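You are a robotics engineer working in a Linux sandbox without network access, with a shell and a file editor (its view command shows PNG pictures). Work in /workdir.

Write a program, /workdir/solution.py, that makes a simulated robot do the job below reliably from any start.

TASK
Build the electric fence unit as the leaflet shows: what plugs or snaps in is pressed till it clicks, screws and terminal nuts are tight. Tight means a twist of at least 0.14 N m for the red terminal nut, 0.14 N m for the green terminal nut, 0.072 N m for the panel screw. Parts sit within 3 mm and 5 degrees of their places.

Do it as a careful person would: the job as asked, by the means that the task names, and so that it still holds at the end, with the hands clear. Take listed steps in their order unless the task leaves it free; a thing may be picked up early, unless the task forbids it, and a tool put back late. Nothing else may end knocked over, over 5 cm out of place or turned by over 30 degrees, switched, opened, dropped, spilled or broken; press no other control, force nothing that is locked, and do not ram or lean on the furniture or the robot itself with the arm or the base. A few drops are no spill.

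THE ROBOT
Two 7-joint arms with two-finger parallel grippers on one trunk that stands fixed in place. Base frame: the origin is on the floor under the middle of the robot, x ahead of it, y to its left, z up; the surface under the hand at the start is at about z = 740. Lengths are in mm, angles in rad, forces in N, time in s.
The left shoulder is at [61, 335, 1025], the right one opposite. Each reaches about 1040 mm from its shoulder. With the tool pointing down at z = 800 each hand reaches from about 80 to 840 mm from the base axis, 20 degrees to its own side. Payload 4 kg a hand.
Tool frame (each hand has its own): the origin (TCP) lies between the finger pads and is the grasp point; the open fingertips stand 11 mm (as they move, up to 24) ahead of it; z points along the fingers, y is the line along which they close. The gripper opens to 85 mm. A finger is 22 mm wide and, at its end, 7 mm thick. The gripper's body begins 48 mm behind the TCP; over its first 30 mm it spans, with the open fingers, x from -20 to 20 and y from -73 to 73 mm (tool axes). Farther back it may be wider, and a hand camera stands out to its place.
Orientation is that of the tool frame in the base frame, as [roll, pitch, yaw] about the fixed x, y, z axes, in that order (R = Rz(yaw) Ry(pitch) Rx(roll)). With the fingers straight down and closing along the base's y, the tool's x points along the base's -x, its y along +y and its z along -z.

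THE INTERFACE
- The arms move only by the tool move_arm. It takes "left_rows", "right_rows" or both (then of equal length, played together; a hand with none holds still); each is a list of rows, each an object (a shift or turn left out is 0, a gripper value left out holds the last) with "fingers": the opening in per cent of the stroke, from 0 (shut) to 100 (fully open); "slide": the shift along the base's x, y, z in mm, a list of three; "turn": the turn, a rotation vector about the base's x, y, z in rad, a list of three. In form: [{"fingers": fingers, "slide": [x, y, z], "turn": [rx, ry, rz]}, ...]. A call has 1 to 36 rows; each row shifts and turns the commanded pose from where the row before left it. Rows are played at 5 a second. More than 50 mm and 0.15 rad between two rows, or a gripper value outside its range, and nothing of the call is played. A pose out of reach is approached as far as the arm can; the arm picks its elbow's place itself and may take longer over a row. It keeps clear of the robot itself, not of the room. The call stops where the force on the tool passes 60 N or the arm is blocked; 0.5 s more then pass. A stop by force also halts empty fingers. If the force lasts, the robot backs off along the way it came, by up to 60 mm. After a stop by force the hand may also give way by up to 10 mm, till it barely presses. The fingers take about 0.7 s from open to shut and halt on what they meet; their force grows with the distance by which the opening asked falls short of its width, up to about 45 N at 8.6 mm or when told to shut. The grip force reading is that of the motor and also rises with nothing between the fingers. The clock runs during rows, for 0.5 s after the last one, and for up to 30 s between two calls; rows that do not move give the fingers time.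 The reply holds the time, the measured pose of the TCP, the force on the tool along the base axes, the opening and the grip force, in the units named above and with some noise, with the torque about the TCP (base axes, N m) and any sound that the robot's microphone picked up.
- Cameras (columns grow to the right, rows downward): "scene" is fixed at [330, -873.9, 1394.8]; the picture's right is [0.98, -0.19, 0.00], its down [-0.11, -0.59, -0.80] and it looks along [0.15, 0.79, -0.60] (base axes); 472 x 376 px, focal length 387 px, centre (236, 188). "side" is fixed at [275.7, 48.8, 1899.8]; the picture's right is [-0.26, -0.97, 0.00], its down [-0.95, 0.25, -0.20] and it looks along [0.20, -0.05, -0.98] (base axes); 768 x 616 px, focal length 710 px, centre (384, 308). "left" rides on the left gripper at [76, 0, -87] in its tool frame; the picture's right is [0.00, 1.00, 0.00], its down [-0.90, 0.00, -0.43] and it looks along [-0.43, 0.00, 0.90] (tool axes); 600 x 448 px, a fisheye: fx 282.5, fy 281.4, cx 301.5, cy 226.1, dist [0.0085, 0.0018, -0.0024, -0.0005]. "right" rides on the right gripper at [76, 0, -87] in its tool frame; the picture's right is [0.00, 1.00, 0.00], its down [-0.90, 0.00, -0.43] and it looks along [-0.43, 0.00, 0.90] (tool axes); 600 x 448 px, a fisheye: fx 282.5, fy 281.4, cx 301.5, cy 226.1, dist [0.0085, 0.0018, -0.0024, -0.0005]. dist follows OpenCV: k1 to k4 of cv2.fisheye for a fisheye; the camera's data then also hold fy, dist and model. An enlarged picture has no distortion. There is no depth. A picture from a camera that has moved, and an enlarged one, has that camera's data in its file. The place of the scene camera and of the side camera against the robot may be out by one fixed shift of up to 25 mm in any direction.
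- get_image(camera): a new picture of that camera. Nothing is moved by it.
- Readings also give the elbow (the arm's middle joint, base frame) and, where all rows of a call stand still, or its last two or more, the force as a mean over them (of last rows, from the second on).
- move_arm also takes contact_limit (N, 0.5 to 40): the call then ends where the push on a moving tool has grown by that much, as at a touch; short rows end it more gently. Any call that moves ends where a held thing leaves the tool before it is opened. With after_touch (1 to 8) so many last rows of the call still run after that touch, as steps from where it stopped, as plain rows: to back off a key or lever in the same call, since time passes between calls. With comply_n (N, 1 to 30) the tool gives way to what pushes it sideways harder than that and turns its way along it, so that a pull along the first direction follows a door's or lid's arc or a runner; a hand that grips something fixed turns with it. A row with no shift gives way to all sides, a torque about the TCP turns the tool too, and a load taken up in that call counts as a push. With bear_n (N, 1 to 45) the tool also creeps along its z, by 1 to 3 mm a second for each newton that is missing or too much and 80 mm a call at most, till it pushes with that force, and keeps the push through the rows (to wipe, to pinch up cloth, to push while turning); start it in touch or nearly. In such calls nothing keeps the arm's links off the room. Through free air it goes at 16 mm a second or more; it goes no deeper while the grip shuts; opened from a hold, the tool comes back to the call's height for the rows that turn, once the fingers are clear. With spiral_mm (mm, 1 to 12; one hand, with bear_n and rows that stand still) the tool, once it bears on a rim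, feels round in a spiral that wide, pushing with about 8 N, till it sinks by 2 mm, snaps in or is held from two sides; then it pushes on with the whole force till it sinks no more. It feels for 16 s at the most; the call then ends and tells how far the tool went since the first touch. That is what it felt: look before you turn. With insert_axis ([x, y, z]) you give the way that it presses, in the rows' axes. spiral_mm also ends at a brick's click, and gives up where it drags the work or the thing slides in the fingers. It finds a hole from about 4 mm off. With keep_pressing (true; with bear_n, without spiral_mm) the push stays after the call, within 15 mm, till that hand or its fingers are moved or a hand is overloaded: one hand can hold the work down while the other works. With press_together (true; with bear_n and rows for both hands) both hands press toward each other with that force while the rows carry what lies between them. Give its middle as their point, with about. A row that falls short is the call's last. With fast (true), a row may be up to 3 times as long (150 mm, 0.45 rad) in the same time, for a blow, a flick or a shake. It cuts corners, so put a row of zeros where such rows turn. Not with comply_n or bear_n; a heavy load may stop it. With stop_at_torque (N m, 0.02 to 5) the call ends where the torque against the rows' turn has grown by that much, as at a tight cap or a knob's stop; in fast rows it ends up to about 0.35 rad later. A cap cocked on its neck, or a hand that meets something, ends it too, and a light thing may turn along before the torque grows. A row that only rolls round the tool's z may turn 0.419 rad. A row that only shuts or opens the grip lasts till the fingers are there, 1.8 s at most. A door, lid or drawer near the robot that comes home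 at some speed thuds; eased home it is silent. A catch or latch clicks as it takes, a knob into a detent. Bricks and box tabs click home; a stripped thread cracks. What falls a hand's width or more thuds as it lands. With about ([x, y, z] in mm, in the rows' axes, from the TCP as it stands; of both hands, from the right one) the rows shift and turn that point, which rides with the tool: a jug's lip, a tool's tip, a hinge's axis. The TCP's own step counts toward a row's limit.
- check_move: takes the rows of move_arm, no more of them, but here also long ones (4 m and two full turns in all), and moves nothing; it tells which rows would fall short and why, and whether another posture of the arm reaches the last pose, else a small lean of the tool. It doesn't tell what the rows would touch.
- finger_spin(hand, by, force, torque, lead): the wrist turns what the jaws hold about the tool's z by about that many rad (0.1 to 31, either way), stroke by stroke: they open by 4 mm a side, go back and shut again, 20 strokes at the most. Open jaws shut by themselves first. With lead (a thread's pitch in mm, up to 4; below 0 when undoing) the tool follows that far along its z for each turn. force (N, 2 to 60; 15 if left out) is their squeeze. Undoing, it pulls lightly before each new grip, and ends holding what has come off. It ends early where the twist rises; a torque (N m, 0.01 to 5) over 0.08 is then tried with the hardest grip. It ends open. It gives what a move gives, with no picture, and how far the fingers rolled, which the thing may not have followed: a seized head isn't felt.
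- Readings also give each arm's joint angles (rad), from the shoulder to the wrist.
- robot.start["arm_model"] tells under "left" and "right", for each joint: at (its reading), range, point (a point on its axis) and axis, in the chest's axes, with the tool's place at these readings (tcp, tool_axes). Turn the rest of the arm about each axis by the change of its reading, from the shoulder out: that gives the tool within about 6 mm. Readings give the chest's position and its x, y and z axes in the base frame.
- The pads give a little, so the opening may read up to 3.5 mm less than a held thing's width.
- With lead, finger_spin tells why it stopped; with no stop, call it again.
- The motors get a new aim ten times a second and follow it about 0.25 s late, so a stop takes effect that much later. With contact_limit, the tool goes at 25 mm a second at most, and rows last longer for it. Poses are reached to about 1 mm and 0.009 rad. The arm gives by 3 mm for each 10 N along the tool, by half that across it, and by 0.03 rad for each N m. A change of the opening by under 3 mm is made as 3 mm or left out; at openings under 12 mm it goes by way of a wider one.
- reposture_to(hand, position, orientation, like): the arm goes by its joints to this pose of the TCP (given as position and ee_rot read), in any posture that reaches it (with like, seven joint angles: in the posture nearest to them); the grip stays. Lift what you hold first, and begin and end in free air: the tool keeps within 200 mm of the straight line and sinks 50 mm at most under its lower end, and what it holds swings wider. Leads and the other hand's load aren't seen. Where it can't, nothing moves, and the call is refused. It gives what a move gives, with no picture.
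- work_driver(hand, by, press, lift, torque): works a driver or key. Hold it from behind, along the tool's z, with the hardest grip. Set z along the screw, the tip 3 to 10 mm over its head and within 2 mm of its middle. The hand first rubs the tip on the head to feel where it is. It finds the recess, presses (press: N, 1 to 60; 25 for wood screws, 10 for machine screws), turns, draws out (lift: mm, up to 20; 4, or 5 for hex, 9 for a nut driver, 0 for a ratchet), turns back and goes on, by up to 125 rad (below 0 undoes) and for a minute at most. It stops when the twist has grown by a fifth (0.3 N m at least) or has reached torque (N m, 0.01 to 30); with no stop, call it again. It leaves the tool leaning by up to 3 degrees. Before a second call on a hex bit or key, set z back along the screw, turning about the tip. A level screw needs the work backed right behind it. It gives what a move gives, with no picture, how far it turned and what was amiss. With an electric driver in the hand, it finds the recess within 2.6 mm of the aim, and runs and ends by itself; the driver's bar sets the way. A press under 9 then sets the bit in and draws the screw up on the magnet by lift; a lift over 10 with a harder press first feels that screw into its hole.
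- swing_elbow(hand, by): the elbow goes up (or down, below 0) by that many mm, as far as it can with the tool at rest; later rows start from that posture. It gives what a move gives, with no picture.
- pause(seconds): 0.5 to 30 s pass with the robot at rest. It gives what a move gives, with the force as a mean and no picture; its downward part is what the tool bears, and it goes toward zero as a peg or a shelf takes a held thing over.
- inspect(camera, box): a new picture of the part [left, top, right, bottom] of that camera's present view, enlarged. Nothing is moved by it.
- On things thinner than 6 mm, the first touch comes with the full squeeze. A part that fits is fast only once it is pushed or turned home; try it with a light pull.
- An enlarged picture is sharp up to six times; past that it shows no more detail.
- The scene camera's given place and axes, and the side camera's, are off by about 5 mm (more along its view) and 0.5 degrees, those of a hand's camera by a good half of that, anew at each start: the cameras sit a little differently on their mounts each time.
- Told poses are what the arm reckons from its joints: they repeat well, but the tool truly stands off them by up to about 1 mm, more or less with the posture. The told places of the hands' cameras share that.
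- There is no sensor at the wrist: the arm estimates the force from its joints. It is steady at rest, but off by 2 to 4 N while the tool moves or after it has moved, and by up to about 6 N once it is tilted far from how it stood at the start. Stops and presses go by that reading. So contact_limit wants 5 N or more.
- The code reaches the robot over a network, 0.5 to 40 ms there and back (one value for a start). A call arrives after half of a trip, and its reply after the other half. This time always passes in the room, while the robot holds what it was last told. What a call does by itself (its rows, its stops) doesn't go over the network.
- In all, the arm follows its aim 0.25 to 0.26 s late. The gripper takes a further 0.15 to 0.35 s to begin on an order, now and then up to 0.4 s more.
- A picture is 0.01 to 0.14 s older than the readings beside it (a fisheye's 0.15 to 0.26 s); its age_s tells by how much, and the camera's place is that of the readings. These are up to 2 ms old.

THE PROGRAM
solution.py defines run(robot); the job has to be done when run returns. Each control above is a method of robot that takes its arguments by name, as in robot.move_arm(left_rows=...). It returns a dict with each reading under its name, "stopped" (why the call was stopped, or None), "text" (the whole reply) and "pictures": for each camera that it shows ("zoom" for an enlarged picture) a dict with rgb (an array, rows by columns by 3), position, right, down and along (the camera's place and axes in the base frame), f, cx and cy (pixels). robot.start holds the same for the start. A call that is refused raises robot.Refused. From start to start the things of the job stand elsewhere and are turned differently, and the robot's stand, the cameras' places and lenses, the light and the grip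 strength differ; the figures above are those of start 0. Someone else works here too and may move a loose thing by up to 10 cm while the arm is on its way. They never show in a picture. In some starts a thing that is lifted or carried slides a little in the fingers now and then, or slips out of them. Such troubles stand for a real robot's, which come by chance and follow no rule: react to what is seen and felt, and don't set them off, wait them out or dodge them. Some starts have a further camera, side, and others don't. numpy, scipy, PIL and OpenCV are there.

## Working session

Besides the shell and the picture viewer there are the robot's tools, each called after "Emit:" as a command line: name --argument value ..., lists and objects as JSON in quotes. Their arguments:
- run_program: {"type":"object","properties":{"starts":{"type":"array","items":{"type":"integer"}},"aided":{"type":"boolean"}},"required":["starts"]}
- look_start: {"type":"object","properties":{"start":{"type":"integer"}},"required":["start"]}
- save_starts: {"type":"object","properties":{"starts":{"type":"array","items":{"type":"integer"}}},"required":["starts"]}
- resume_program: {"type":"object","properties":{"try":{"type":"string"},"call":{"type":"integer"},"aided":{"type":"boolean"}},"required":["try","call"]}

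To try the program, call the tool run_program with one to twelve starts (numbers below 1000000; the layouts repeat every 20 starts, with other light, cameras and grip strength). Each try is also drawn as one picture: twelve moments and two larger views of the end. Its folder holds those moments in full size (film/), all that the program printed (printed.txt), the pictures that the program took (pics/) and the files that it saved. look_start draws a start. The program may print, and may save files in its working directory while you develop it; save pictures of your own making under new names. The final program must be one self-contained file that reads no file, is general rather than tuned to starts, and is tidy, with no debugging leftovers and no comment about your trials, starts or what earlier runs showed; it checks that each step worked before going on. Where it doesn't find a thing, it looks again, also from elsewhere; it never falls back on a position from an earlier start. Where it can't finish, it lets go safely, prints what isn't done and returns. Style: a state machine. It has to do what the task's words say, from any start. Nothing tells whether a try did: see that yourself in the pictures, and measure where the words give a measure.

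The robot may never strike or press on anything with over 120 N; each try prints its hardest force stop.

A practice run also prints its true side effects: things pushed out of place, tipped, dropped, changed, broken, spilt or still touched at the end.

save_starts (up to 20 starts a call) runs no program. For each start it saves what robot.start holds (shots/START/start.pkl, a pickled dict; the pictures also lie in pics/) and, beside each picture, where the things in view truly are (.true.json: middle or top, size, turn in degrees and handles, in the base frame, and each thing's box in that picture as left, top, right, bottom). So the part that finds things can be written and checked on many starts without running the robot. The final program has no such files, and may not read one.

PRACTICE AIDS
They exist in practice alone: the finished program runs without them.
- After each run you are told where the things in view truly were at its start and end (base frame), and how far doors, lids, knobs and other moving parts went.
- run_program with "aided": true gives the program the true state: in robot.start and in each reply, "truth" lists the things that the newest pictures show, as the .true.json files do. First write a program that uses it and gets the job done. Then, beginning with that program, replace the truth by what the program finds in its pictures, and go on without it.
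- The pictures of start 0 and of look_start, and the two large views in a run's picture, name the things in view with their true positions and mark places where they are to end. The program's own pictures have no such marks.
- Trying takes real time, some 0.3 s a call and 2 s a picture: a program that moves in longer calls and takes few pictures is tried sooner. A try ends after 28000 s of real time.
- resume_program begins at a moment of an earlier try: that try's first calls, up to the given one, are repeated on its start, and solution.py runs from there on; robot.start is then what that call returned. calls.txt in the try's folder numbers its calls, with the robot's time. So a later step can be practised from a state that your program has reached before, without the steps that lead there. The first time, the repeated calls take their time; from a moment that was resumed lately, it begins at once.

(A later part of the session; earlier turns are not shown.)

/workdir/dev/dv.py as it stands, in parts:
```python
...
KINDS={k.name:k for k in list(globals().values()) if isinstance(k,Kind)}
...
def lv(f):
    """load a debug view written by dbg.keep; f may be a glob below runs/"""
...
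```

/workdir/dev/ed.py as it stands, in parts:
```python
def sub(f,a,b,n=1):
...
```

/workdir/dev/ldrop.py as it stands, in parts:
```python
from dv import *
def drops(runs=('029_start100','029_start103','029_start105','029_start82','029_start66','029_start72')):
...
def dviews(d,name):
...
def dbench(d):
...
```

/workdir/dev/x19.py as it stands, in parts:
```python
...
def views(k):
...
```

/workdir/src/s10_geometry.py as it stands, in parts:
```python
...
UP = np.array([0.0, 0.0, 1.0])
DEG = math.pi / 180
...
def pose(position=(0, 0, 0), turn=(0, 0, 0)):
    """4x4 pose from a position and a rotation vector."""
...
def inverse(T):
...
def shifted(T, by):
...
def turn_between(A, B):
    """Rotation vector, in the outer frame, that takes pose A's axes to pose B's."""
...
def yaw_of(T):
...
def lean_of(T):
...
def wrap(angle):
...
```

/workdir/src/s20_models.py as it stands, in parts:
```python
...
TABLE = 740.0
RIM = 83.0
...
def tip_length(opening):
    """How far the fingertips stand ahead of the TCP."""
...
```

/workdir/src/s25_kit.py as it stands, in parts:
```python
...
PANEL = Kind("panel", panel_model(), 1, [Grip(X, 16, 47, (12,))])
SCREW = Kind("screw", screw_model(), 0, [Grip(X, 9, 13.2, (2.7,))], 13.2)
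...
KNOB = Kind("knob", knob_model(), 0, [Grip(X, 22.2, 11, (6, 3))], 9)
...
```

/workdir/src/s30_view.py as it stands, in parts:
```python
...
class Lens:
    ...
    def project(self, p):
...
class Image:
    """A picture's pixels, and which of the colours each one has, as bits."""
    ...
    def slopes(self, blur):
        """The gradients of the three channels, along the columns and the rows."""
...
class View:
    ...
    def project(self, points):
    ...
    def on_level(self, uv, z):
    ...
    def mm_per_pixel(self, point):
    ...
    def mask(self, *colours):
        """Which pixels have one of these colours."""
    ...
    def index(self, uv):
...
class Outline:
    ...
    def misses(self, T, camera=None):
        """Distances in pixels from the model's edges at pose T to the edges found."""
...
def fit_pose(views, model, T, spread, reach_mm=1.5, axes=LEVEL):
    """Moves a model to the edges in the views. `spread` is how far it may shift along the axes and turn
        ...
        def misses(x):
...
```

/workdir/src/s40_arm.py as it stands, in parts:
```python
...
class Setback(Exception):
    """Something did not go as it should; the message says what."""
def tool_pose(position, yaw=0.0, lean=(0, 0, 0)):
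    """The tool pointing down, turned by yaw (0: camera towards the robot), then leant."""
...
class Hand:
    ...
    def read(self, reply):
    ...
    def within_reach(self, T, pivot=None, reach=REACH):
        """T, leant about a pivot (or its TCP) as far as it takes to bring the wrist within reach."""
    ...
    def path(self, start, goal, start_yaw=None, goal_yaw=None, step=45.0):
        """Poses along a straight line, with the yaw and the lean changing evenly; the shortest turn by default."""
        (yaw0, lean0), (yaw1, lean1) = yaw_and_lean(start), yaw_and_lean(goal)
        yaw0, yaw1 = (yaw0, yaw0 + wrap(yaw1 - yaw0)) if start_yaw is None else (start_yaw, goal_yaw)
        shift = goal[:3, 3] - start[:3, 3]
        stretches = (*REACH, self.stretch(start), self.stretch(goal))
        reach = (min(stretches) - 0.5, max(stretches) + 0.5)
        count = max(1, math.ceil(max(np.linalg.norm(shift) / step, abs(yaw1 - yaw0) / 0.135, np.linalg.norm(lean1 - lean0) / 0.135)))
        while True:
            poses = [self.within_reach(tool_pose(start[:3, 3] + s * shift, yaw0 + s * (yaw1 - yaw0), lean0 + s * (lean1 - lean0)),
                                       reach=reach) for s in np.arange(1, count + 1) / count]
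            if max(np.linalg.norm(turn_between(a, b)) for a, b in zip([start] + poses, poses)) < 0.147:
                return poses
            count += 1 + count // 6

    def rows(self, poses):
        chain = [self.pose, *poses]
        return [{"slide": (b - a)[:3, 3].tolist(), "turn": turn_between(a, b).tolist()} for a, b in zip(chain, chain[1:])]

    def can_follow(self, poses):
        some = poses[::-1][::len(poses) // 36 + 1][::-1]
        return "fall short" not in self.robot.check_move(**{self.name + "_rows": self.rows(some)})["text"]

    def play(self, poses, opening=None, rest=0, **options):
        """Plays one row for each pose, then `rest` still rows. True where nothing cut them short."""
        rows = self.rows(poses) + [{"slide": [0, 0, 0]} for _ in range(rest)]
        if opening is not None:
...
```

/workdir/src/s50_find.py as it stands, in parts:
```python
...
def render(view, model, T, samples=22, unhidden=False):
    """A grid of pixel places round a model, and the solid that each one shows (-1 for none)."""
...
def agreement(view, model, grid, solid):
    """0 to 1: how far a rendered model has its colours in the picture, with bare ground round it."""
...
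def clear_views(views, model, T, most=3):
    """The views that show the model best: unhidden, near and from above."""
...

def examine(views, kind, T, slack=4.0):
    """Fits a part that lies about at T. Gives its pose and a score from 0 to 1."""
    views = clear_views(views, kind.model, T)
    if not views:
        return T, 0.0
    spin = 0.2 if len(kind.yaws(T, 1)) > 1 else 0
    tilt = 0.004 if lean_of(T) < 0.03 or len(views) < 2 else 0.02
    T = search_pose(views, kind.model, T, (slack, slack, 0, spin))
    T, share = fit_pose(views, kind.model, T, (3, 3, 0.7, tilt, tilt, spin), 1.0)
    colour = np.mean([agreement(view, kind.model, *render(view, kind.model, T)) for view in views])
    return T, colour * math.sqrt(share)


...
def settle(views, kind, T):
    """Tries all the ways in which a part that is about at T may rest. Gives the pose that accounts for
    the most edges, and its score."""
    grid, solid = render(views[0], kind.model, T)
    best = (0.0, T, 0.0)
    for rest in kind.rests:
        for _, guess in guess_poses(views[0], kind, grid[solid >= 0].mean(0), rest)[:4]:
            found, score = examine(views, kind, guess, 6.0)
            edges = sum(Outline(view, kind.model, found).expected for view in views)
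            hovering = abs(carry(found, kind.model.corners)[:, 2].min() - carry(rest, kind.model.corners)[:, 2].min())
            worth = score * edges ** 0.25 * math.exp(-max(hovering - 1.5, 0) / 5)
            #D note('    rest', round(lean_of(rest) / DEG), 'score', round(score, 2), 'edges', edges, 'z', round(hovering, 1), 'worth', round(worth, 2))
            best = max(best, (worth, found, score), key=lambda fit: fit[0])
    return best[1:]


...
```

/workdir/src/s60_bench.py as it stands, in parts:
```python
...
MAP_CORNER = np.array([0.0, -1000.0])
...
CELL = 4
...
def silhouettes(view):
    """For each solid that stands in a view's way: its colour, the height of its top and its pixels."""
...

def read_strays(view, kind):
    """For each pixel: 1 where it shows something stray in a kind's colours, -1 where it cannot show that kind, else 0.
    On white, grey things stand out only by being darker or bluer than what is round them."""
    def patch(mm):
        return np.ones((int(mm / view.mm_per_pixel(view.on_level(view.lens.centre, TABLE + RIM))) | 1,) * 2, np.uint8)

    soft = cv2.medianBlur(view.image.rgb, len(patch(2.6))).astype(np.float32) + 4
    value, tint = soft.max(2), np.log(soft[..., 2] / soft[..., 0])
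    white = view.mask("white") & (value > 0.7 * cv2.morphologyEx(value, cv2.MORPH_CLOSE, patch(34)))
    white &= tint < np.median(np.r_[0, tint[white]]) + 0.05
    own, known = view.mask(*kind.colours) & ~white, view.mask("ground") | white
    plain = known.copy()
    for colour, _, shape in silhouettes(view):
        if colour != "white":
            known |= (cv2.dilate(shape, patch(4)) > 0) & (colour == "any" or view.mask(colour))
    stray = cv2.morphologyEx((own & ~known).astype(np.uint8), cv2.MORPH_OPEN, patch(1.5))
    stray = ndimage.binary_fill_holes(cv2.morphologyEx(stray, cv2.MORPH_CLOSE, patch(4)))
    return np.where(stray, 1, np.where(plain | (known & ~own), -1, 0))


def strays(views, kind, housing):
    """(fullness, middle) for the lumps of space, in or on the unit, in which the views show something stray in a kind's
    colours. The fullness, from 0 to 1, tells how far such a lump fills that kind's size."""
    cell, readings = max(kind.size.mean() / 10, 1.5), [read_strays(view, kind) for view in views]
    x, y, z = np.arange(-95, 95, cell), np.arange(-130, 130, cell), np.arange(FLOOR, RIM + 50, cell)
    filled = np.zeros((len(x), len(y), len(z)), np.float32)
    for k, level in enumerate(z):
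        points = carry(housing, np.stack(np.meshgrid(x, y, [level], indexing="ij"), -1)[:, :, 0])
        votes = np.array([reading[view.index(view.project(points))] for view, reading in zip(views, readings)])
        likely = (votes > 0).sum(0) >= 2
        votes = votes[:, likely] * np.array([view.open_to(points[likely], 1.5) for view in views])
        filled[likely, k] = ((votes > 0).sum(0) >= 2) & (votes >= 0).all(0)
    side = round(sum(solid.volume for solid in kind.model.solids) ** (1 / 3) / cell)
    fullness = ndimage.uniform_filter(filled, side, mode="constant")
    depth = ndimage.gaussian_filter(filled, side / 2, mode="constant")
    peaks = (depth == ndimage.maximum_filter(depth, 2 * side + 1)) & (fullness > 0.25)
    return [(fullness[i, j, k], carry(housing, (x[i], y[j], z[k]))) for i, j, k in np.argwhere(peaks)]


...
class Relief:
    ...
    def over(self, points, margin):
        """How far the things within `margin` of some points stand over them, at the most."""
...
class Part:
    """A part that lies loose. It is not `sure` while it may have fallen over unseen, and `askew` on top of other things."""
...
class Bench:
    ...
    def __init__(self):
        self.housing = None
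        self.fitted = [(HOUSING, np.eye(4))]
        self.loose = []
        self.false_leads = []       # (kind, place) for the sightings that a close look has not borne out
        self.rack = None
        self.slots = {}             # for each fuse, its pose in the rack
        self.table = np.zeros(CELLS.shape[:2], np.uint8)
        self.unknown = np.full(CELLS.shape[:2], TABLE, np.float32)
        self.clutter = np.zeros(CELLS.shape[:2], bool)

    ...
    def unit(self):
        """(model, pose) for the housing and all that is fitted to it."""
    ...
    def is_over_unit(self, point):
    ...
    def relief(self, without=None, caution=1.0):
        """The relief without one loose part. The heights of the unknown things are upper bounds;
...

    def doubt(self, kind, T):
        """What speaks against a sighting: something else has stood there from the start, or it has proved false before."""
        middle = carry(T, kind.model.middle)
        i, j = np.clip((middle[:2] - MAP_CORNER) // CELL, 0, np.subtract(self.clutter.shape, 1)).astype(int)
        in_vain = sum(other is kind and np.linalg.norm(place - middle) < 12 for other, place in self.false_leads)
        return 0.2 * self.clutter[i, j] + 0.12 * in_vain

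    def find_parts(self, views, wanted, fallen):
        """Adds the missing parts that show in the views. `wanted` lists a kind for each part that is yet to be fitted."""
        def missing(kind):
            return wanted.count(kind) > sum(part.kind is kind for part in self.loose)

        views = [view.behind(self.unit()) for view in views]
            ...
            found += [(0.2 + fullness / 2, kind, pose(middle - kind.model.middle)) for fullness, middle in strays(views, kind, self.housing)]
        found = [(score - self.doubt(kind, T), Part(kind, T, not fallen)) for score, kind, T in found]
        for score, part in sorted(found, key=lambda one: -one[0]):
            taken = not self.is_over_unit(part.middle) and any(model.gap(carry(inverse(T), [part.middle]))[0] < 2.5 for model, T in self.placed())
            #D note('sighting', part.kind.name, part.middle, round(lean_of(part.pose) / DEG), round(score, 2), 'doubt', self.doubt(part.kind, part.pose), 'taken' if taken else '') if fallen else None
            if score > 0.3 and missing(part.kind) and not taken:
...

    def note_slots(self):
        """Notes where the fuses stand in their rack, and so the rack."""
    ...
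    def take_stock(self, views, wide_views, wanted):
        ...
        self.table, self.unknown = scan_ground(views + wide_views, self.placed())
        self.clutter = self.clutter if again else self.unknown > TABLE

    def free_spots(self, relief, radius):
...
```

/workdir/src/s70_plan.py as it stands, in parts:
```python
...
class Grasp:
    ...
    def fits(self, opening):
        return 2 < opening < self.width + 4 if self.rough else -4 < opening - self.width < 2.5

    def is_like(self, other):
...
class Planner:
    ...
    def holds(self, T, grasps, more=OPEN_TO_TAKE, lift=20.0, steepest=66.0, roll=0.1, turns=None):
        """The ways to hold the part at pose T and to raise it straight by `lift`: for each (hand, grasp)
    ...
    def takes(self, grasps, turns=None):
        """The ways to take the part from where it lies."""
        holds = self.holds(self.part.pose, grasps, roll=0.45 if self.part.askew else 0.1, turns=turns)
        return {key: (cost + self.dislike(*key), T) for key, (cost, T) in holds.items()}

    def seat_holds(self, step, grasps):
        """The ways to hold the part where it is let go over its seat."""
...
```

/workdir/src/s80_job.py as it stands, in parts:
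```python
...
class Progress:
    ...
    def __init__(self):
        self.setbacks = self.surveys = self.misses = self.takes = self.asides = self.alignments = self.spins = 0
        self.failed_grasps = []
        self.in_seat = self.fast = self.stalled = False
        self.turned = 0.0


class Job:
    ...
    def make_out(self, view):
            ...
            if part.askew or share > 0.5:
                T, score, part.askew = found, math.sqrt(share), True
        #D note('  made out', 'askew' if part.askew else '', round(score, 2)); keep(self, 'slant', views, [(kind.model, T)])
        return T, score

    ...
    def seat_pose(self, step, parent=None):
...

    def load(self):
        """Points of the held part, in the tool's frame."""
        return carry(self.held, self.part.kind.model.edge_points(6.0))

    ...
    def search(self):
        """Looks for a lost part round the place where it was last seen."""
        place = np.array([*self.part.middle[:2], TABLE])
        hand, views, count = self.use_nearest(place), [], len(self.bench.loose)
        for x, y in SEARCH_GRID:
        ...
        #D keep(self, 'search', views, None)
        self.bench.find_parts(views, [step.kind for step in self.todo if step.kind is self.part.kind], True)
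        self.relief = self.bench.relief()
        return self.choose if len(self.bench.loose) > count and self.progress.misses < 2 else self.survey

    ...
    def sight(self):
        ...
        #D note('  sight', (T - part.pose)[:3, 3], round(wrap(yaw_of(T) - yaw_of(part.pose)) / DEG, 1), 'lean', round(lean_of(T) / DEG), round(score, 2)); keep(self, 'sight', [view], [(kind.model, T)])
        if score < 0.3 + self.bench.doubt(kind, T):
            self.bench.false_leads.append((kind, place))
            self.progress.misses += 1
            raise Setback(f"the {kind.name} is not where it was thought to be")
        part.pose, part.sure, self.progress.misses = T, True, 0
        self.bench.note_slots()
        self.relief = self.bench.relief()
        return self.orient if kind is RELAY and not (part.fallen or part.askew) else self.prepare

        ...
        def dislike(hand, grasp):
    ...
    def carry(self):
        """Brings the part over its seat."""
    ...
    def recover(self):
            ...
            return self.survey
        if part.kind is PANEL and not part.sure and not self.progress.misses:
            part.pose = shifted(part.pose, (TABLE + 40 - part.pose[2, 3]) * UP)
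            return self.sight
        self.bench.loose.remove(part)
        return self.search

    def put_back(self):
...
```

View /workdir/pics/m.png

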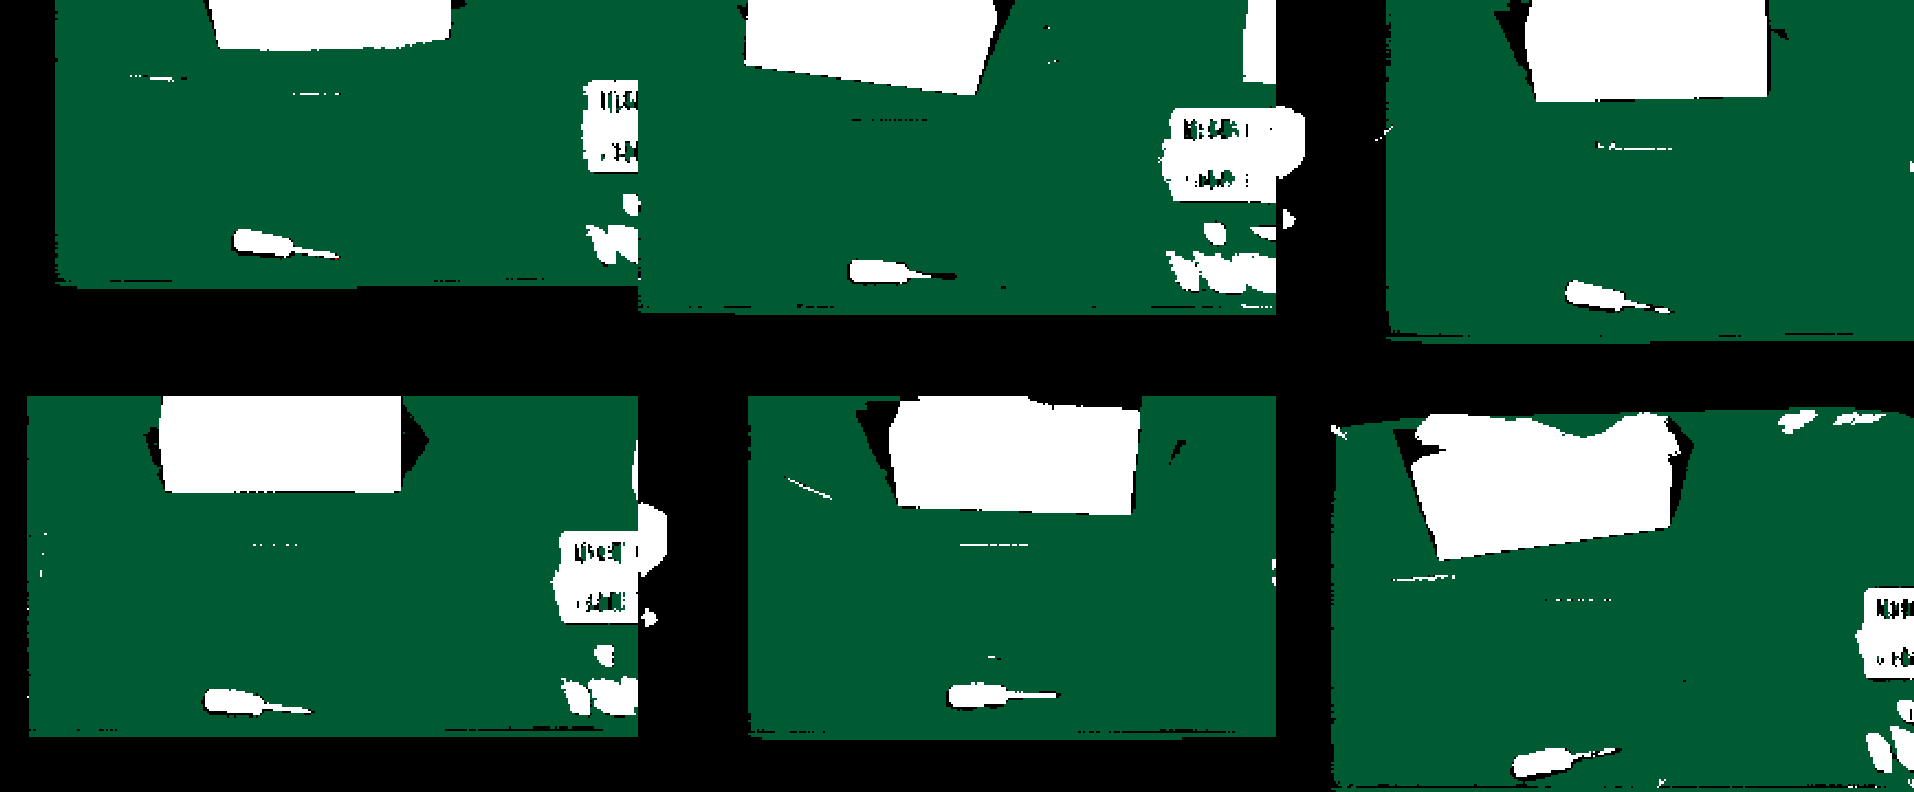

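```bash
cd /workdir/dev; pkill -f x22.py; pkill -f x12.py; rm -rf ../old/src_run031; cp -r ../src ../old/src_run031; cat ed.py; cat > e1.py <<'E'
from ed import sub
# rows never too long
sub('s40','''        count = max(1, math.ceil(max(np.linalg.norm(shift) / step, abs(yaw1 - yaw0) / 0.135, np.linalg.norm(lean1 - lean0) / 0.135)))
        while True:
            poses = [self.within_reach(tool_pose(start[:3, 3] + s * shift, yaw0 + s * (yaw1 - yaw0), lean0 + s * (lean1 - lean0)),
                                       reach=reach) for s in np.arange(1, count + 1) / count]
            if max(np.linalg.norm(turn_between(a, b)) for a, b in zip([start] + poses, poses)) < 0.147:
                return poses
            count += 1 + count // 6

    def rows(self, poses):
        chain = [self.pose, *poses]
        return [{"slide": (b - a)[:3, 3].tolist(), "turn": turn_between(a, b).tolist()} for a, b in zip(chain, chain[1:])]

    def can_follow(self, poses):
        some = poses[::-1][::len(poses) // 36 + 1][::-1]
        return "fall short" not in self.robot.check_move(**{self.name + "_rows": self.rows(some)})["text"]

    def play(self, poses, opening=None, rest=0, **options):
        """Plays one row for each pose, then `rest` still rows. True where nothing cut them short."""
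''','''        count = math.ceil(max(np.linalg.norm(shift) / step, math.hypot(yaw1 - yaw0, *(lean1 - lean0)) / 0.135, 1))
        return [self.within_reach(tool_pose(start[:3, 3] + s * shift, yaw0 + s * (yaw1 - yaw0), lean0 + s * (lean1 - lean0)), reach=reach)
                for s in np.arange(1, count + 1) / count]

    def rows(self, poses, longest=(48, 0.147)):
        """The rows that lead through some poses: one for each, or as many as keep its shift and its turn short enough."""
        rows = []
        for a, b in zip([self.pose, *poses], poses):
            step = np.array([(b - a)[:3, 3], turn_between(a, b)])
            count = math.ceil(max(*np.linalg.norm(step, axis=1) / longest, 1))
            rows += [dict(zip(("slide", "turn"), (step / count).tolist())) for _ in range(count)]
        return rows

    def can_follow(self, poses):
        some = poses[::-1][::len(poses) // 36 + 1][::-1]
        return "fall short" not in self.robot.check_move(**{self.name + "_rows": self.rows(some, math.inf)})["text"]

    def play(self, poses, opening=None, rest=0, **options):
        """Goes through some poses, then stands still for `rest` rows. True where nothing cut that short."""
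''')
# per-view scores
sub('s50','''def examine(views, kind, T, slack=4.0):''','''def likeness(views, model, T, spread, reach_mm):
    """Moves a model to the edges in the views. Gives its pose, and from 0 to 1 how like it they look there."""
    T, share = fit_pose(views, model, T, spread, reach_mm)
    return T, math.sqrt(share) * np.mean([agreement(view, model, *render(view, model, T)) for view in views])


def examine(views, kind, T, slack=4.0):''')
sub('s50','''    T, share = fit_pose(views, kind.model, T, (3, 3, 0.7, tilt, tilt, spin), 1.0)
    colour = np.mean([agreement(view, kind.model, *render(view, kind.model, T)) for view in views])
    return T, colour * math.sqrt(share)
''','''    return likeness(views, kind.model, T, (3, 3, 0.7, tilt, tilt, spin), 1.0)
''')
sub('s50','''    """Tries all the ways in which a part that is about at T may rest. Gives the pose that accounts for
    the most edges, and its score."""''','''    """Tries all the ways in which a part that is about at T may rest. Gives the pose that accounts for
    the most edges, and its score. As the arm's postures disagree a little, each view is also heard alone."""''')
sub('s50','''            found, score = examine(views, kind, guess, 6.0)
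''','''            found, together = examine(views, kind, guess, 6.0)
            alone = [likeness([view], kind.model, found, (0.8, 0.8, 0.8, 0.005, 0.005, 0.005), 1.5)[1]
                     for view in clear_views(views, kind.model, found)]
            score = (together + np.mean(alone or 0)) / 2
''')
# leads
sub('s60','''        self.false_leads = []       # (kind, place) for the sightings that a close look has not borne out''',
'''        self.false_leads = []       # (kind, place) for where a part has been sought in vain''')
sub('s60','''    def doubt(self, kind, T):
        """What speaks against a sighting: something else has stood there from the start, or it has proved false before."""
        middle = carry(T, kind.model.middle)
        i, j = np.clip((middle[:2] - MAP_CORNER) // CELL, 0, np.subtract(self.clutter.shape, 1)).astype(int)
        in_vain = sum(other is kind and np.linalg.norm(place - middle) < 12 for other, place in self.false_leads)
        return 0.2 * self.clutter[i, j] + 0.12 * in_vain

    def find_parts(self, views, wanted, fallen):
        """Adds the missing parts that show in the views. `wanted` lists a kind for each part that is yet to be fitted."""
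        def missing(kind):
            return wanted.count(kind) > sum(part.kind is kind for part in self.loose)
''','''    def doubt(self, point):
        """What speaks against a sighting where something else has stood from the start."""
        i, j = np.clip((point[:2] - MAP_CORNER) // CELL, 0, np.subtract(self.clutter.shape, 1)).astype(int)
        return 0.2 * self.clutter[i, j]

    def give_up(self, part):
        self.loose.remove(part)
        self.false_leads.append((part.kind, part.middle))

    def find_parts(self, views, wanted, fallen, lost_at=None):
        """Adds the missing parts that show in the views. `wanted` lists a kind for each part that is yet to be fitted.
        Of several sightings it takes those that are clear, have not proved false, and lie near where the part was lost."""
        def missing(kind):
            return wanted.count(kind) > sum(part.kind is kind for part in self.loose)

        def promise(score, part):
            in_vain = sum(kind is part.kind and np.linalg.norm(place - part.middle) < 15 for kind, place in self.false_leads)
            return score - 0.3 * in_vain - (0 if lost_at is None else np.linalg.norm((part.middle - lost_at)[:2]) / 1000)
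''')
sub('s60','''        found = [(score - self.doubt(kind, T), Part(kind, T, not fallen)) for score, kind, T in found]
        for score, part in sorted(found, key=lambda one: -one[0]):''','''        found = [(score - self.doubt(carry(T, kind.model.middle)), Part(kind, T, not fallen)) for score, kind, T in found]
        for score, part in sorted(found, key=lambda one: -promise(*one)):''')
sub('s60',"'doubt', self.doubt(part.kind, part.pose), ","'doubt', self.doubt(part.middle), 'promise', round(promise(score, part), 2), ")
sub('s60','''        self.clutter = self.clutter if again else self.unknown > TABLE
''','''        if not again:
            self.clutter = ndimage.binary_dilation((self.unknown > TABLE) | (ndimage.binary_fill_holes(self.table) > self.table))
''')
# nothing else between the pads
sub('s70','''        holds = self.holds(self.part.pose, grasps, roll=0.45 if self.part.askew else 0.1, turns=turns)
        return {key: (cost + self.dislike(*key), T) for key, (cost, T) in holds.items()}
''','''        holds = self.holds(self.part.pose, grasps, roll=0.45 if self.part.askew else 0.1, turns=turns)
        return {key: (cost + self.dislike(*key), T) for key, (cost, T) in holds.items()
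                if not (self.part.askew and key[1].encloses(self.relief, T))}
''')
sub('s70','''        return 2 < opening < self.width + 4 if self.rough else -4 < opening - self.width < 2.5
''','''        return 2 < opening < self.width + 4 if self.rough else max(self.width - 4, 0.75 * self.width) < opening < self.width + 2.5

    def encloses(self, relief, T):
        """Whether something else stands between the fingertips when they hold the part at T."""
        tips = [(x, y, tip_length(self.width)) for x in (-11, 0, 11) for y in np.linspace(-self.width / 2, self.width / 2, 9)]
        return relief.over(carry(T @ self.tool, tips), 1) > 0
''')
# job
sub('s80','''        self.setbacks = self.surveys = self.misses = self.takes = self.asides = self.alignments = self.spins = 0
        self.failed_grasps = []
''','''        self.setbacks = self.surveys = self.takes = self.asides = self.alignments = self.spins = 0
        self.misses = []        # where the part has been missed since it was last seen
        self.failed_grasps = []
''')
sub('s80','''                T, score, part.askew = found, math.sqrt(share), True
''','''                T, score, part.askew = found, share + 0.1, True
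''')
sub('s80','''        place = np.array([*self.part.middle[:2], TABLE])
        hand, views, count''','''        place = np.array([*self.progress.misses[0][:2], TABLE])
        hand, views, count''')
sub('s80','''if step.kind is self.part.kind], True)
''','''if step.kind is self.part.kind], True, place)
''')
sub('s80','''        return self.choose if len(self.bench.loose) > count and self.progress.misses < 2 else self.survey''',
'''        return self.choose if len(self.bench.loose) > count else self.survey''')
sub('s80','''        if score < 0.3 + self.bench.doubt(kind, T):
            self.bench.false_leads.append((kind, place))
            self.progress.misses += 1
            raise Setback(f"the {kind.name} is not where it was thought to be")
        part.pose, part.sure, self.progress.misses = T, True, 0
        self.bench.note_slots()
        self.relief = self.bench.relief()
''','''        if score < max(0.42 - 0.03 * self.progress.surveys, 0.33) + self.bench.doubt(carry(T, kind.model.middle)):
            raise Setback(f"the {kind.name} is not where it was thought to be")
        part.pose, part.sure, self.progress.misses = T, True, []
        self.bench.note_slots()
        self.relief = self.bench.relief()
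        self.progress.in_seat = part.askew and self.lies_in_seat()
        if self.progress.in_seat:
            return self.secure
''')
sub('s80','''    def load(self):
''','''    def lies_in_seat(self):
        """Whether a part that has slipped from the fingers has gone straight into its seat."""
        step = self.todo[0]
        off, symmetry = inverse(self.seat_pose(step)) @ self.part.pose, step.kind.symmetry
        return (np.linalg.norm(off[:2, 3]) < 2.5 and -3 < off[2, 3] < step.entry - 2 and lean_of(off) < 5 * DEG
                and abs(wrap(symmetry * yaw_of(off))) <= symmetry * 4 * DEG)

    def load(self):
''')
sub('s80','''        if part.kind is PANEL and not part.sure and not self.progress.misses:
            part.pose = shifted(part.pose, (TABLE + 40 - part.pose[2, 3]) * UP)
            return self.sight
        self.bench.loose.remove(part)
        return self.search
''','''        self.progress.misses.append(part.middle)
        if part.kind is PANEL and not part.sure and len(self.progress.misses) == 1:
            part.pose = shifted(part.pose, (TABLE + 40 - part.pose[2, 3]) * UP)
            return self.sight
        self.bench.give_up(part)
        return self.search if len(self.progress.misses) % 4 else self.survey
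''')
E
python3 e1.py && grep -n "misses\|doubt" ../src/s80_job.py
```

```text
def sub(f,a,b,n=1):
    f='/workdir/src/'+[x for x in __import__('os').listdir('/workdir/src') if x.startswith(f)][0] if f[0]=='s' and len(f)==3 else f
    s=open(f).read(); assert s.count(a)>=1,(f,a); assert n==0 or s.count(a)==1,(f,a,'many'); open(f,'w').write(s.replace(a,b))
21:        self.misses = []        # where the part has been missed since it was last seen
232:        place = np.array([*self.progress.misses[0][:2], TABLE])
268:        if score < max(0.42 - 0.03 * self.progress.surveys, 0.33) + self.bench.doubt(carry(T, kind.model.middle)):
270:        part.pose, part.sure, self.progress.misses = T, True, []
572:        self.progress.misses.append(part.middle)
573:        if part.kind is PANEL and not part.sure and len(self.progress.misses) == 1:
577:        return self.search if len(self.progress.misses) % 4 else self.survey
```

```bash
cd /workdir/dev; cat > x24.py <<'E'
from ldrop import *
import zlib,PIL.Image
def state_bench(f):
    return dbench(dict(state=pickle.loads(zlib.decompress(open(glob.glob('/workdir/runs/'+f)[0],'rb').read()))))
cases=[]
for i,d in enumerate(drops()):
    b=dbench(d); kind=KINDS[d['kind']]
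    if kind is PANEL or not d['true']: continue
    cases.append((i,kind,b,lambda d=d:dviews(d,'dsearch'),np.array(d['true']['centre'],float)))
cases.append(('139',SCREW,state_bench('031_start139/state_0523*'),lambda:[lv(f'031_start139/v{n}_*') for n in range(125,129)],np.array([648,258,830.])))
cases.append(('135',KNOB,state_bench('031_start135/state_2482*'),lambda:[lv(f'031_start135/v{n}_*') for n in range(359,363)],np.array([652,10,837.])))
if __name__=='__main__':
  for i,kind,b,get,c in cases:
    vs=get()
    for v in vs: v.blockers=[x for x in v.blockers if x[0].high[2]<30 and x[0].low[2]<-50]+b.unit()
    kinds=[kind]+[k for k in (SCREW,KNOB) if k is not kind and len(b.fitted)>1 and any(k is PANEL for k,_ in b.fitted)]
    for k in kinds:
        L=sorted(strays(vs,k,b.housing),key=lambda l:-l[0])
        print(i,k.name,'(true)' if k is kind else '','unit' if b.is_over_unit(c) else 'off',[(round(float(f),2),int(np.linalg.norm(m-c))) for f,m in L[:6]],flush=True)
E
OMP_NUM_THREADS=1 timeout 550 python3 x24.py > /tmp/s0.txt; cat /tmp/s0.txt
```

```text
1 black rocker (true) unit [(0.38, 7)]
1 screw  unit [(0.97, 9), (0.36, 124)]
1 knob  unit [(0.46, 8)]
3 screw (true) unit [(1.0, 81), (0.87, 131), (0.86, 49), (0.67, 113)]
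3 knob  unit [(0.72, 81), (0.33, 127)]
4 black rocker (true) unit [(0.9, 5), (0.43, 117)]
4 screw  unit [(1.0, 68), (1.0, 3), (0.98, 121), (0.86, 73), (0.27, 43)]
4 knob  unit [(0.95, 4), (0.71, 67), (0.48, 116)]
7 screw (true) unit [(1.0, 14), (0.98, 111), (0.72, 72), (0.43, 56), (0.29, 63)]
7 knob  unit [(0.97, 15), (0.57, 110)]
8 black rocker (true) unit [(0.88, 152), (0.43, 7), (0.42, 59)]
8 screw  unit [(1.0, 101), (1.0, 154), (0.96, 63), (0.91, 8), (0.8, 172)]
8 knob  unit [(0.91, 152), (0.71, 104), (0.47, 58), (0.46, 7)]
9 display (true) unit [(0.65, 5), (0.55, 101), (0.47, 55)]
9 screw  unit [(1.0, 8), (1.0, 56), (0.94, 51), (0.92, 103), (0.58, 82), (0.42, 71)]
9 knob  unit [(0.97, 56), (0.96, 9), (0.44, 96)]
10 red rocker (true) unit [(0.91, 119), (0.72, 175), (0.52, 9)]
10 screw  unit [(1.0, 9), (1.0, 38), (1.0, 114), (1.0, 177), (0.91, 97), (0.89, 93)]
10 knob  unit [(0.94, 120), (0.74, 176), (0.56, 33), (0.53, 11)]
12 red rocker (true) unit [(0.92, 4)]
12 screw  unit [(1.0, 5), (0.45, 145)]
12 knob  unit [(0.72, 5)]
13 black rocker (true) unit [(0.81, 65), (0.51, 8)]
13 screw  unit [(1.0, 66), (0.99, 9)]
13 knob  unit [(0.88, 66), (0.54, 7)]
15 black rocker (true) unit [(0.76, 162), (0.75, 3), (0.42, 106)]
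15 screw  unit [(1.0, 85), (1.0, 161), (1.0, 4), (0.91, 108), (0.26, 104), (0.26, 55)]
15 knob  unit [(0.86, 86), (0.85, 160), (0.79, 3)]
17 display (true) off [(0.44, 133), (0.29, 274)]
17 screw  off [(1.0, 197), (1.0, 131), (0.82, 272), (0.78, 220), (0.71, 235)]
17 knob  off [(0.92, 198), (0.91, 133), (0.36, 269)]
18 black rocker (true) unit [(0.76, 41), (0.75, 130), (0.58, 32)]
18 screw  unit [(1.0, 35), (1.0, 53), (1.0, 40), (1.0, 130), (0.99, 8), (0.77, 173)]
18 knob  unit [(0.84, 42), (0.84, 51), (0.82, 131)]
20 screw (true) unit [(1.0, 104), (1.0, 106), (1.0, 30), (0.98, 78), (0.97, 93), (0.78, 78)]
20 knob  unit [(0.92, 103), (0.64, 29)]
21 lamp (true) unit [(0.95, 41), (0.86, 161), (0.46, 79), (0.45, 114), (0.45, 5)]
21 screw  unit [(1.0, 116), (1.0, 80), (1.0, 161), (1.0, 40), (0.93, 93), (0.92, 187)]
21 knob  unit [(0.89, 41), (0.84, 79), (0.75, 162), (0.38, 114)]
22 transformer (true) unit [(1.0, 16), (0.31, 143)]
23 capacitor (true) unit [(0.99, 28)]
24 battery (true) unit [(0.92, 7)]
25 board (true) unit [(1.0, 9), (1.0, 95), (0.94, 102)]
26 siren (true) unit [(0.94, 22), (0.86, 94), (0.69, 79), (0.52, 97)]
27 battery (true) unit [(0.86, 11)]
28 board (true) unit [(1.0, 27), (1.0, 128), (0.73, 185), (0.62, 195)]
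29 siren (true) unit [(0.98, 4), (0.69, 105), (0.64, 113)]
31 siren (true) unit [(1.0, 13), (0.68, 108), (0.62, 118), (0.56, 177), (0.25, 188)]
32 relay (true) unit [(0.83, 48), (0.66, 8)]
33 red fuse (true) unit [(0.97, 9)]
34 yellow fuse (true) off [(1.0, 834)]
36 red fuse (true) unit [(0.69, 7)]
37 yellow fuse (true) unit [(0.92, 6)]
139 screw (true) unit [(1.0, 106), (0.5, 3), (0.46, 115)]
139 knob  unit [(0.55, 103)]
135 knob (true) unit [(0.87, 5)]
135 screw  unit [(1.0, 4)]
```

```bash
cd /workdir/dev; cat > x25.py <<'E'
from x24 import *
ims=[]
for i,kind,b,get,c in cases:
    if str(i) not in sys.argv[1:]: continue
    vs=get(); print(i,carry(inverse(b.housing),c))
    for v in vs: v.blockers=[x for x in v.blockers if x[0].high[2]<30 and x[0].low[2]<-50]+b.unit()
    row=[]
    for v in vs:
        r=read_strays(v,kind); u=np.clip(v.project(c).astype(int),70,v.lens.size-70); sl=np.s_[u[1]-70:u[1]+70,u[0]-70:u[0]+70]
        m=np.zeros_like(v.rgb); m[r>0]=(255,255,0); m[r<0]=(0,0,120)
        row+=[v.rgb[sl],m[sl]]
    ims.append(cv2.resize(np.hstack(row),None,fx=1.7,fy=1.7))
PIL.Image.fromarray(np.vstack(ims)).save('/workdir/pics/m.png')
E
python3 x25.py 3 7 20 139 135
```

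```text
3 [   3.95 -105.57   89.8 ]
7 [ -20.04 -102.54   94.82]
20 [-18.26  88.78  89.92]
139 [  7.09 108.22  89.81]
135 [-37.04 -41.1   97.  ]
```

View /workdir/pics/m.png

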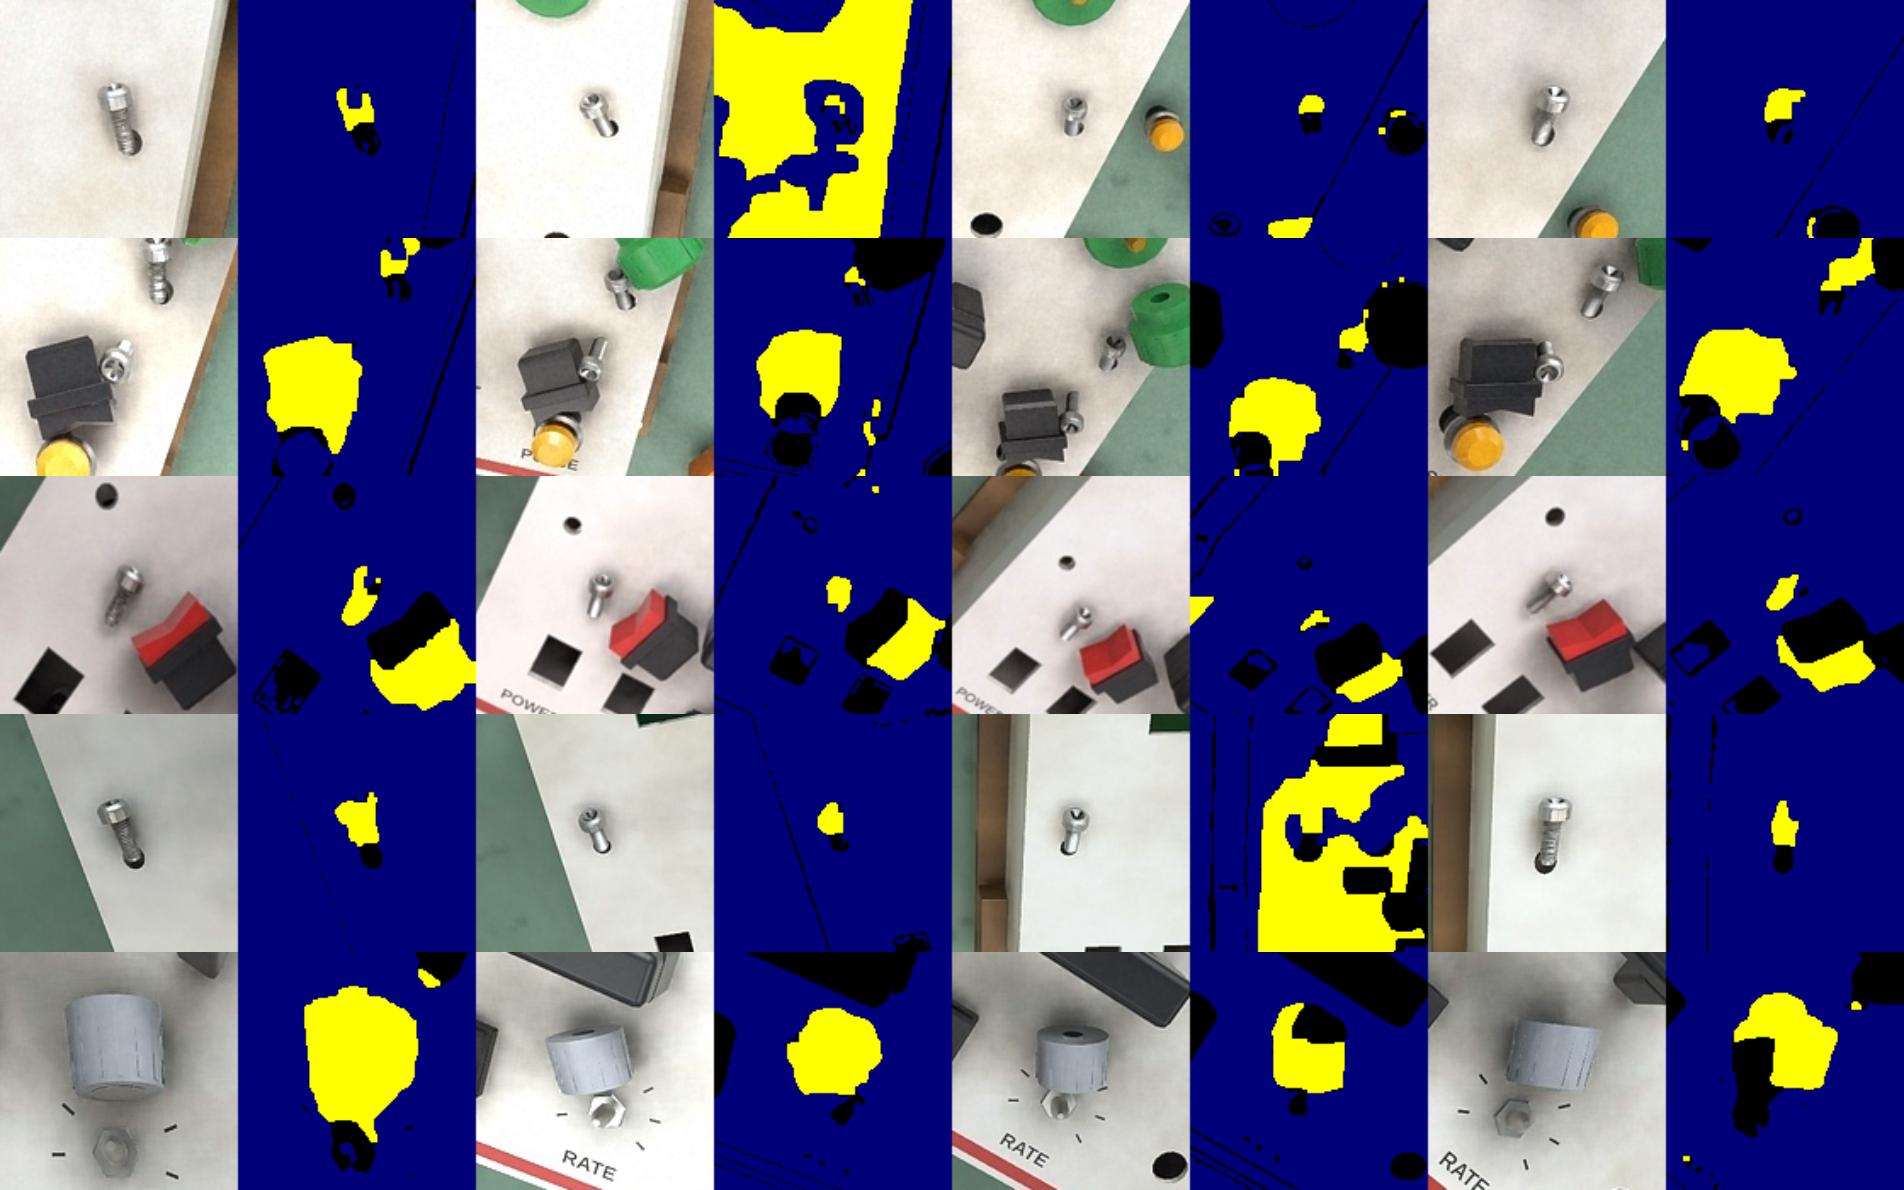

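```bash
cd /workdir/dev; cat > e2.py <<'E'
from ed import sub
s=open('/workdir/src/s60_bench.py').read()
a,b=s.index('def read_strays'),s.index('def strays(')
new='''def read_strays(view, kind):
    """For each pixel: 1 where it shows something stray in a kind's colours, -1 where it cannot show that kind, else 0.
    On white, grey things stand out only by being darker or bluer than what is round them, and from shadows by their edges."""
    def patch(mm):
        return np.ones((int(mm / view.mm_per_pixel(view.on_level(view.lens.centre, TABLE + RIM))) | 1,) * 2, np.uint8)

    def morph(mask, how, mm):
        return cv2.morphologyEx(mask.astype(np.uint8), how, patch(mm)) > 0

    shell, fittings, known = np.zeros((3, *view.lens.size[::-1]), bool)
    for colour, _, shape in silhouettes(view):
        if colour == "white":
            shell |= shape > 0
        else:
            near = morph(shape, cv2.MORPH_DILATE, 4)
            fittings |= near
            known |= near & (colour == "any" or view.mask(colour))
    soft = cv2.medianBlur(view.image.rgb, len(patch(2.6))).astype(np.float32) + 4
    value, tint = soft.max(2), np.log(soft[..., 2] / soft[..., 0])
    bright = view.mask("white") & (value > 0.7 * cv2.morphologyEx(value, cv2.MORPH_CLOSE, patch(34)))
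    bright &= tint < np.median(np.r_[0, tint[bright & shell]]) + 0.05
    edges = (np.hypot(*view.image.slopes(1.0)).max(2) > 4) & ~fittings
    white = bright | (view.mask("white") & ~morph(edges, cv2.MORPH_DILATE, kind.size.min()))
    own, plain = view.mask(*kind.colours) & ~white, view.mask("ground") | white
    stray = morph(own & ~known & ~plain, cv2.MORPH_OPEN, 1.5)
    stray |= morph(stray, cv2.MORPH_DILATE, 7) & morph(edges, cv2.MORPH_CLOSE, 2.5) & view.mask("metal") & view.mask(*kind.colours)
    stray = ndimage.binary_fill_holes(morph(stray, cv2.MORPH_CLOSE, 4))
    return np.where(stray, 1, np.where(plain | (known & ~own), -1, 0))


'''
open('/workdir/src/s60_bench.py','w').write(s[:a]+new+s[b:])
E
python3 e2.py; python3 x25.py 3 7 20 139 135; OMP_NUM_THREADS=1 timeout 550 python3 x24.py > /tmp/s1.txt; paste -d'\n' <(grep 'true\|^139\|^135\|^3 ' /tmp/s0.txt | sed 's/^/   old /') <(grep 'true\|^139\|^135\|^3 ' /tmp/s1.txt)
```

```text
3 [   3.95 -105.57   89.8 ]
7 [ -20.04 -102.54   94.82]
20 [-18.26  88.78  89.92]
139 [  7.09 108.22  89.81]
135 [-37.04 -41.1   97.  ]
   old 1 black rocker (true) unit [(0.38, 7)]
1 black rocker (true) unit [(0.34, 9)]
   old 3 screw (true) unit [(1.0, 81), (0.87, 131), (0.86, 49), (0.67, 113)]
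3 screw (true) unit [(0.86, 131), (0.42, 109)]
   old 3 knob  unit [(0.72, 81), (0.33, 127)]
3 knob  unit [(0.28, 131)]
   old 4 black rocker (true) unit [(0.9, 5), (0.43, 117)]
4 black rocker (true) unit [(0.39, 117)]
   old 7 screw (true) unit [(1.0, 14), (0.98, 111), (0.72, 72), (0.43, 56), (0.29, 63)]
7 screw (true) unit [(0.94, 29), (0.39, 11)]
   old 8 black rocker (true) unit [(0.88, 152), (0.43, 7), (0.42, 59)]
8 black rocker (true) unit [(0.89, 154), (0.4, 58)]
   old 9 display (true) unit [(0.65, 5), (0.55, 101), (0.47, 55)]
9 display (true) unit [(0.54, 101), (0.3, 7)]
   old 10 red rocker (true) unit [(0.91, 119), (0.72, 175), (0.52, 9)]
10 red rocker (true) unit [(0.83, 117), (0.69, 176), (0.41, 9)]
   old 12 red rocker (true) unit [(0.92, 4)]
12 red rocker (true) unit [(0.84, 5)]
   old 13 black rocker (true) unit [(0.81, 65), (0.51, 8)]
13 black rocker (true) unit []
   old 15 black rocker (true) unit [(0.76, 162), (0.75, 3), (0.42, 106)]
15 black rocker (true) unit [(0.27, 3)]
   old 17 display (true) off [(0.44, 133), (0.29, 274)]
17 display (true) off []
   old 18 black rocker (true) unit [(0.76, 41), (0.75, 130), (0.58, 32)]
18 black rocker (true) unit [(0.76, 130), (0.51, 11)]
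   old 20 screw (true) unit [(1.0, 104), (1.0, 106), (1.0, 30), (0.98, 78), (0.97, 93), (0.78, 78)]
20 screw (true) unit [(0.99, 77), (0.98, 31), (0.97, 102), (0.63, 178), (0.29, 99)]
   old 21 lamp (true) unit [(0.95, 41), (0.86, 161), (0.46, 79), (0.45, 114), (0.45, 5)]
21 lamp (true) unit [(0.41, 5), (0.41, 116)]
   old 22 transformer (true) unit [(1.0, 16), (0.31, 143)]
22 transformer (true) unit [(0.97, 15)]
   old 23 capacitor (true) unit [(0.99, 28)]
23 capacitor (true) unit [(1.0, 18)]
   old 24 battery (true) unit [(0.92, 7)]
24 battery (true) unit [(0.83, 2)]
   old 25 board (true) unit [(1.0, 9), (1.0, 95), (0.94, 102)]
25 board (true) unit [(1.0, 99), (0.94, 23)]
   old 26 siren (true) unit [(0.94, 22), (0.86, 94), (0.69, 79), (0.52, 97)]
26 siren (true) unit [(0.83, 95), (0.75, 5), (0.67, 79)]
   old 27 battery (true) unit [(0.86, 11)]
27 battery (true) unit [(0.79, 11)]
   old 28 board (true) unit [(1.0, 27), (1.0, 128), (0.73, 185), (0.62, 195)]
28 board (true) unit [(1.0, 27), (1.0, 122), (0.46, 207)]
   old 29 siren (true) unit [(0.98, 4), (0.69, 105), (0.64, 113)]
29 siren (true) unit [(0.97, 4), (0.41, 99)]
   old 31 siren (true) unit [(1.0, 13), (0.68, 108), (0.62, 118), (0.56, 177), (0.25, 188)]
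31 siren (true) unit [(0.96, 12), (0.43, 113), (0.35, 161)]
   old 32 relay (true) unit [(0.83, 48), (0.66, 8)]
32 relay (true) unit [(0.91, 51), (0.66, 6)]
   old 33 red fuse (true) unit [(0.97, 9)]
33 red fuse (true) unit [(0.95, 7)]
   old 34 yellow fuse (true) off [(1.0, 834)]
34 yellow fuse (true) off [(1.0, 835)]
   old 36 red fuse (true) unit [(0.69, 7)]
36 red fuse (true) unit [(0.69, 7)]
   old 37 yellow fuse (true) unit [(0.92, 6)]
37 yellow fuse (true) unit [(0.94, 6)]
   old 139 screw (true) unit [(1.0, 106), (0.5, 3), (0.46, 115)]
139 screw (true) unit []
   old 139 knob  unit [(0.55, 103)]
139 knob  unit []
   old 135 knob (true) unit [(0.87, 5)]
135 knob (true) unit []
   old 135 screw  unit [(1.0, 4)]
135 screw  unit []
```

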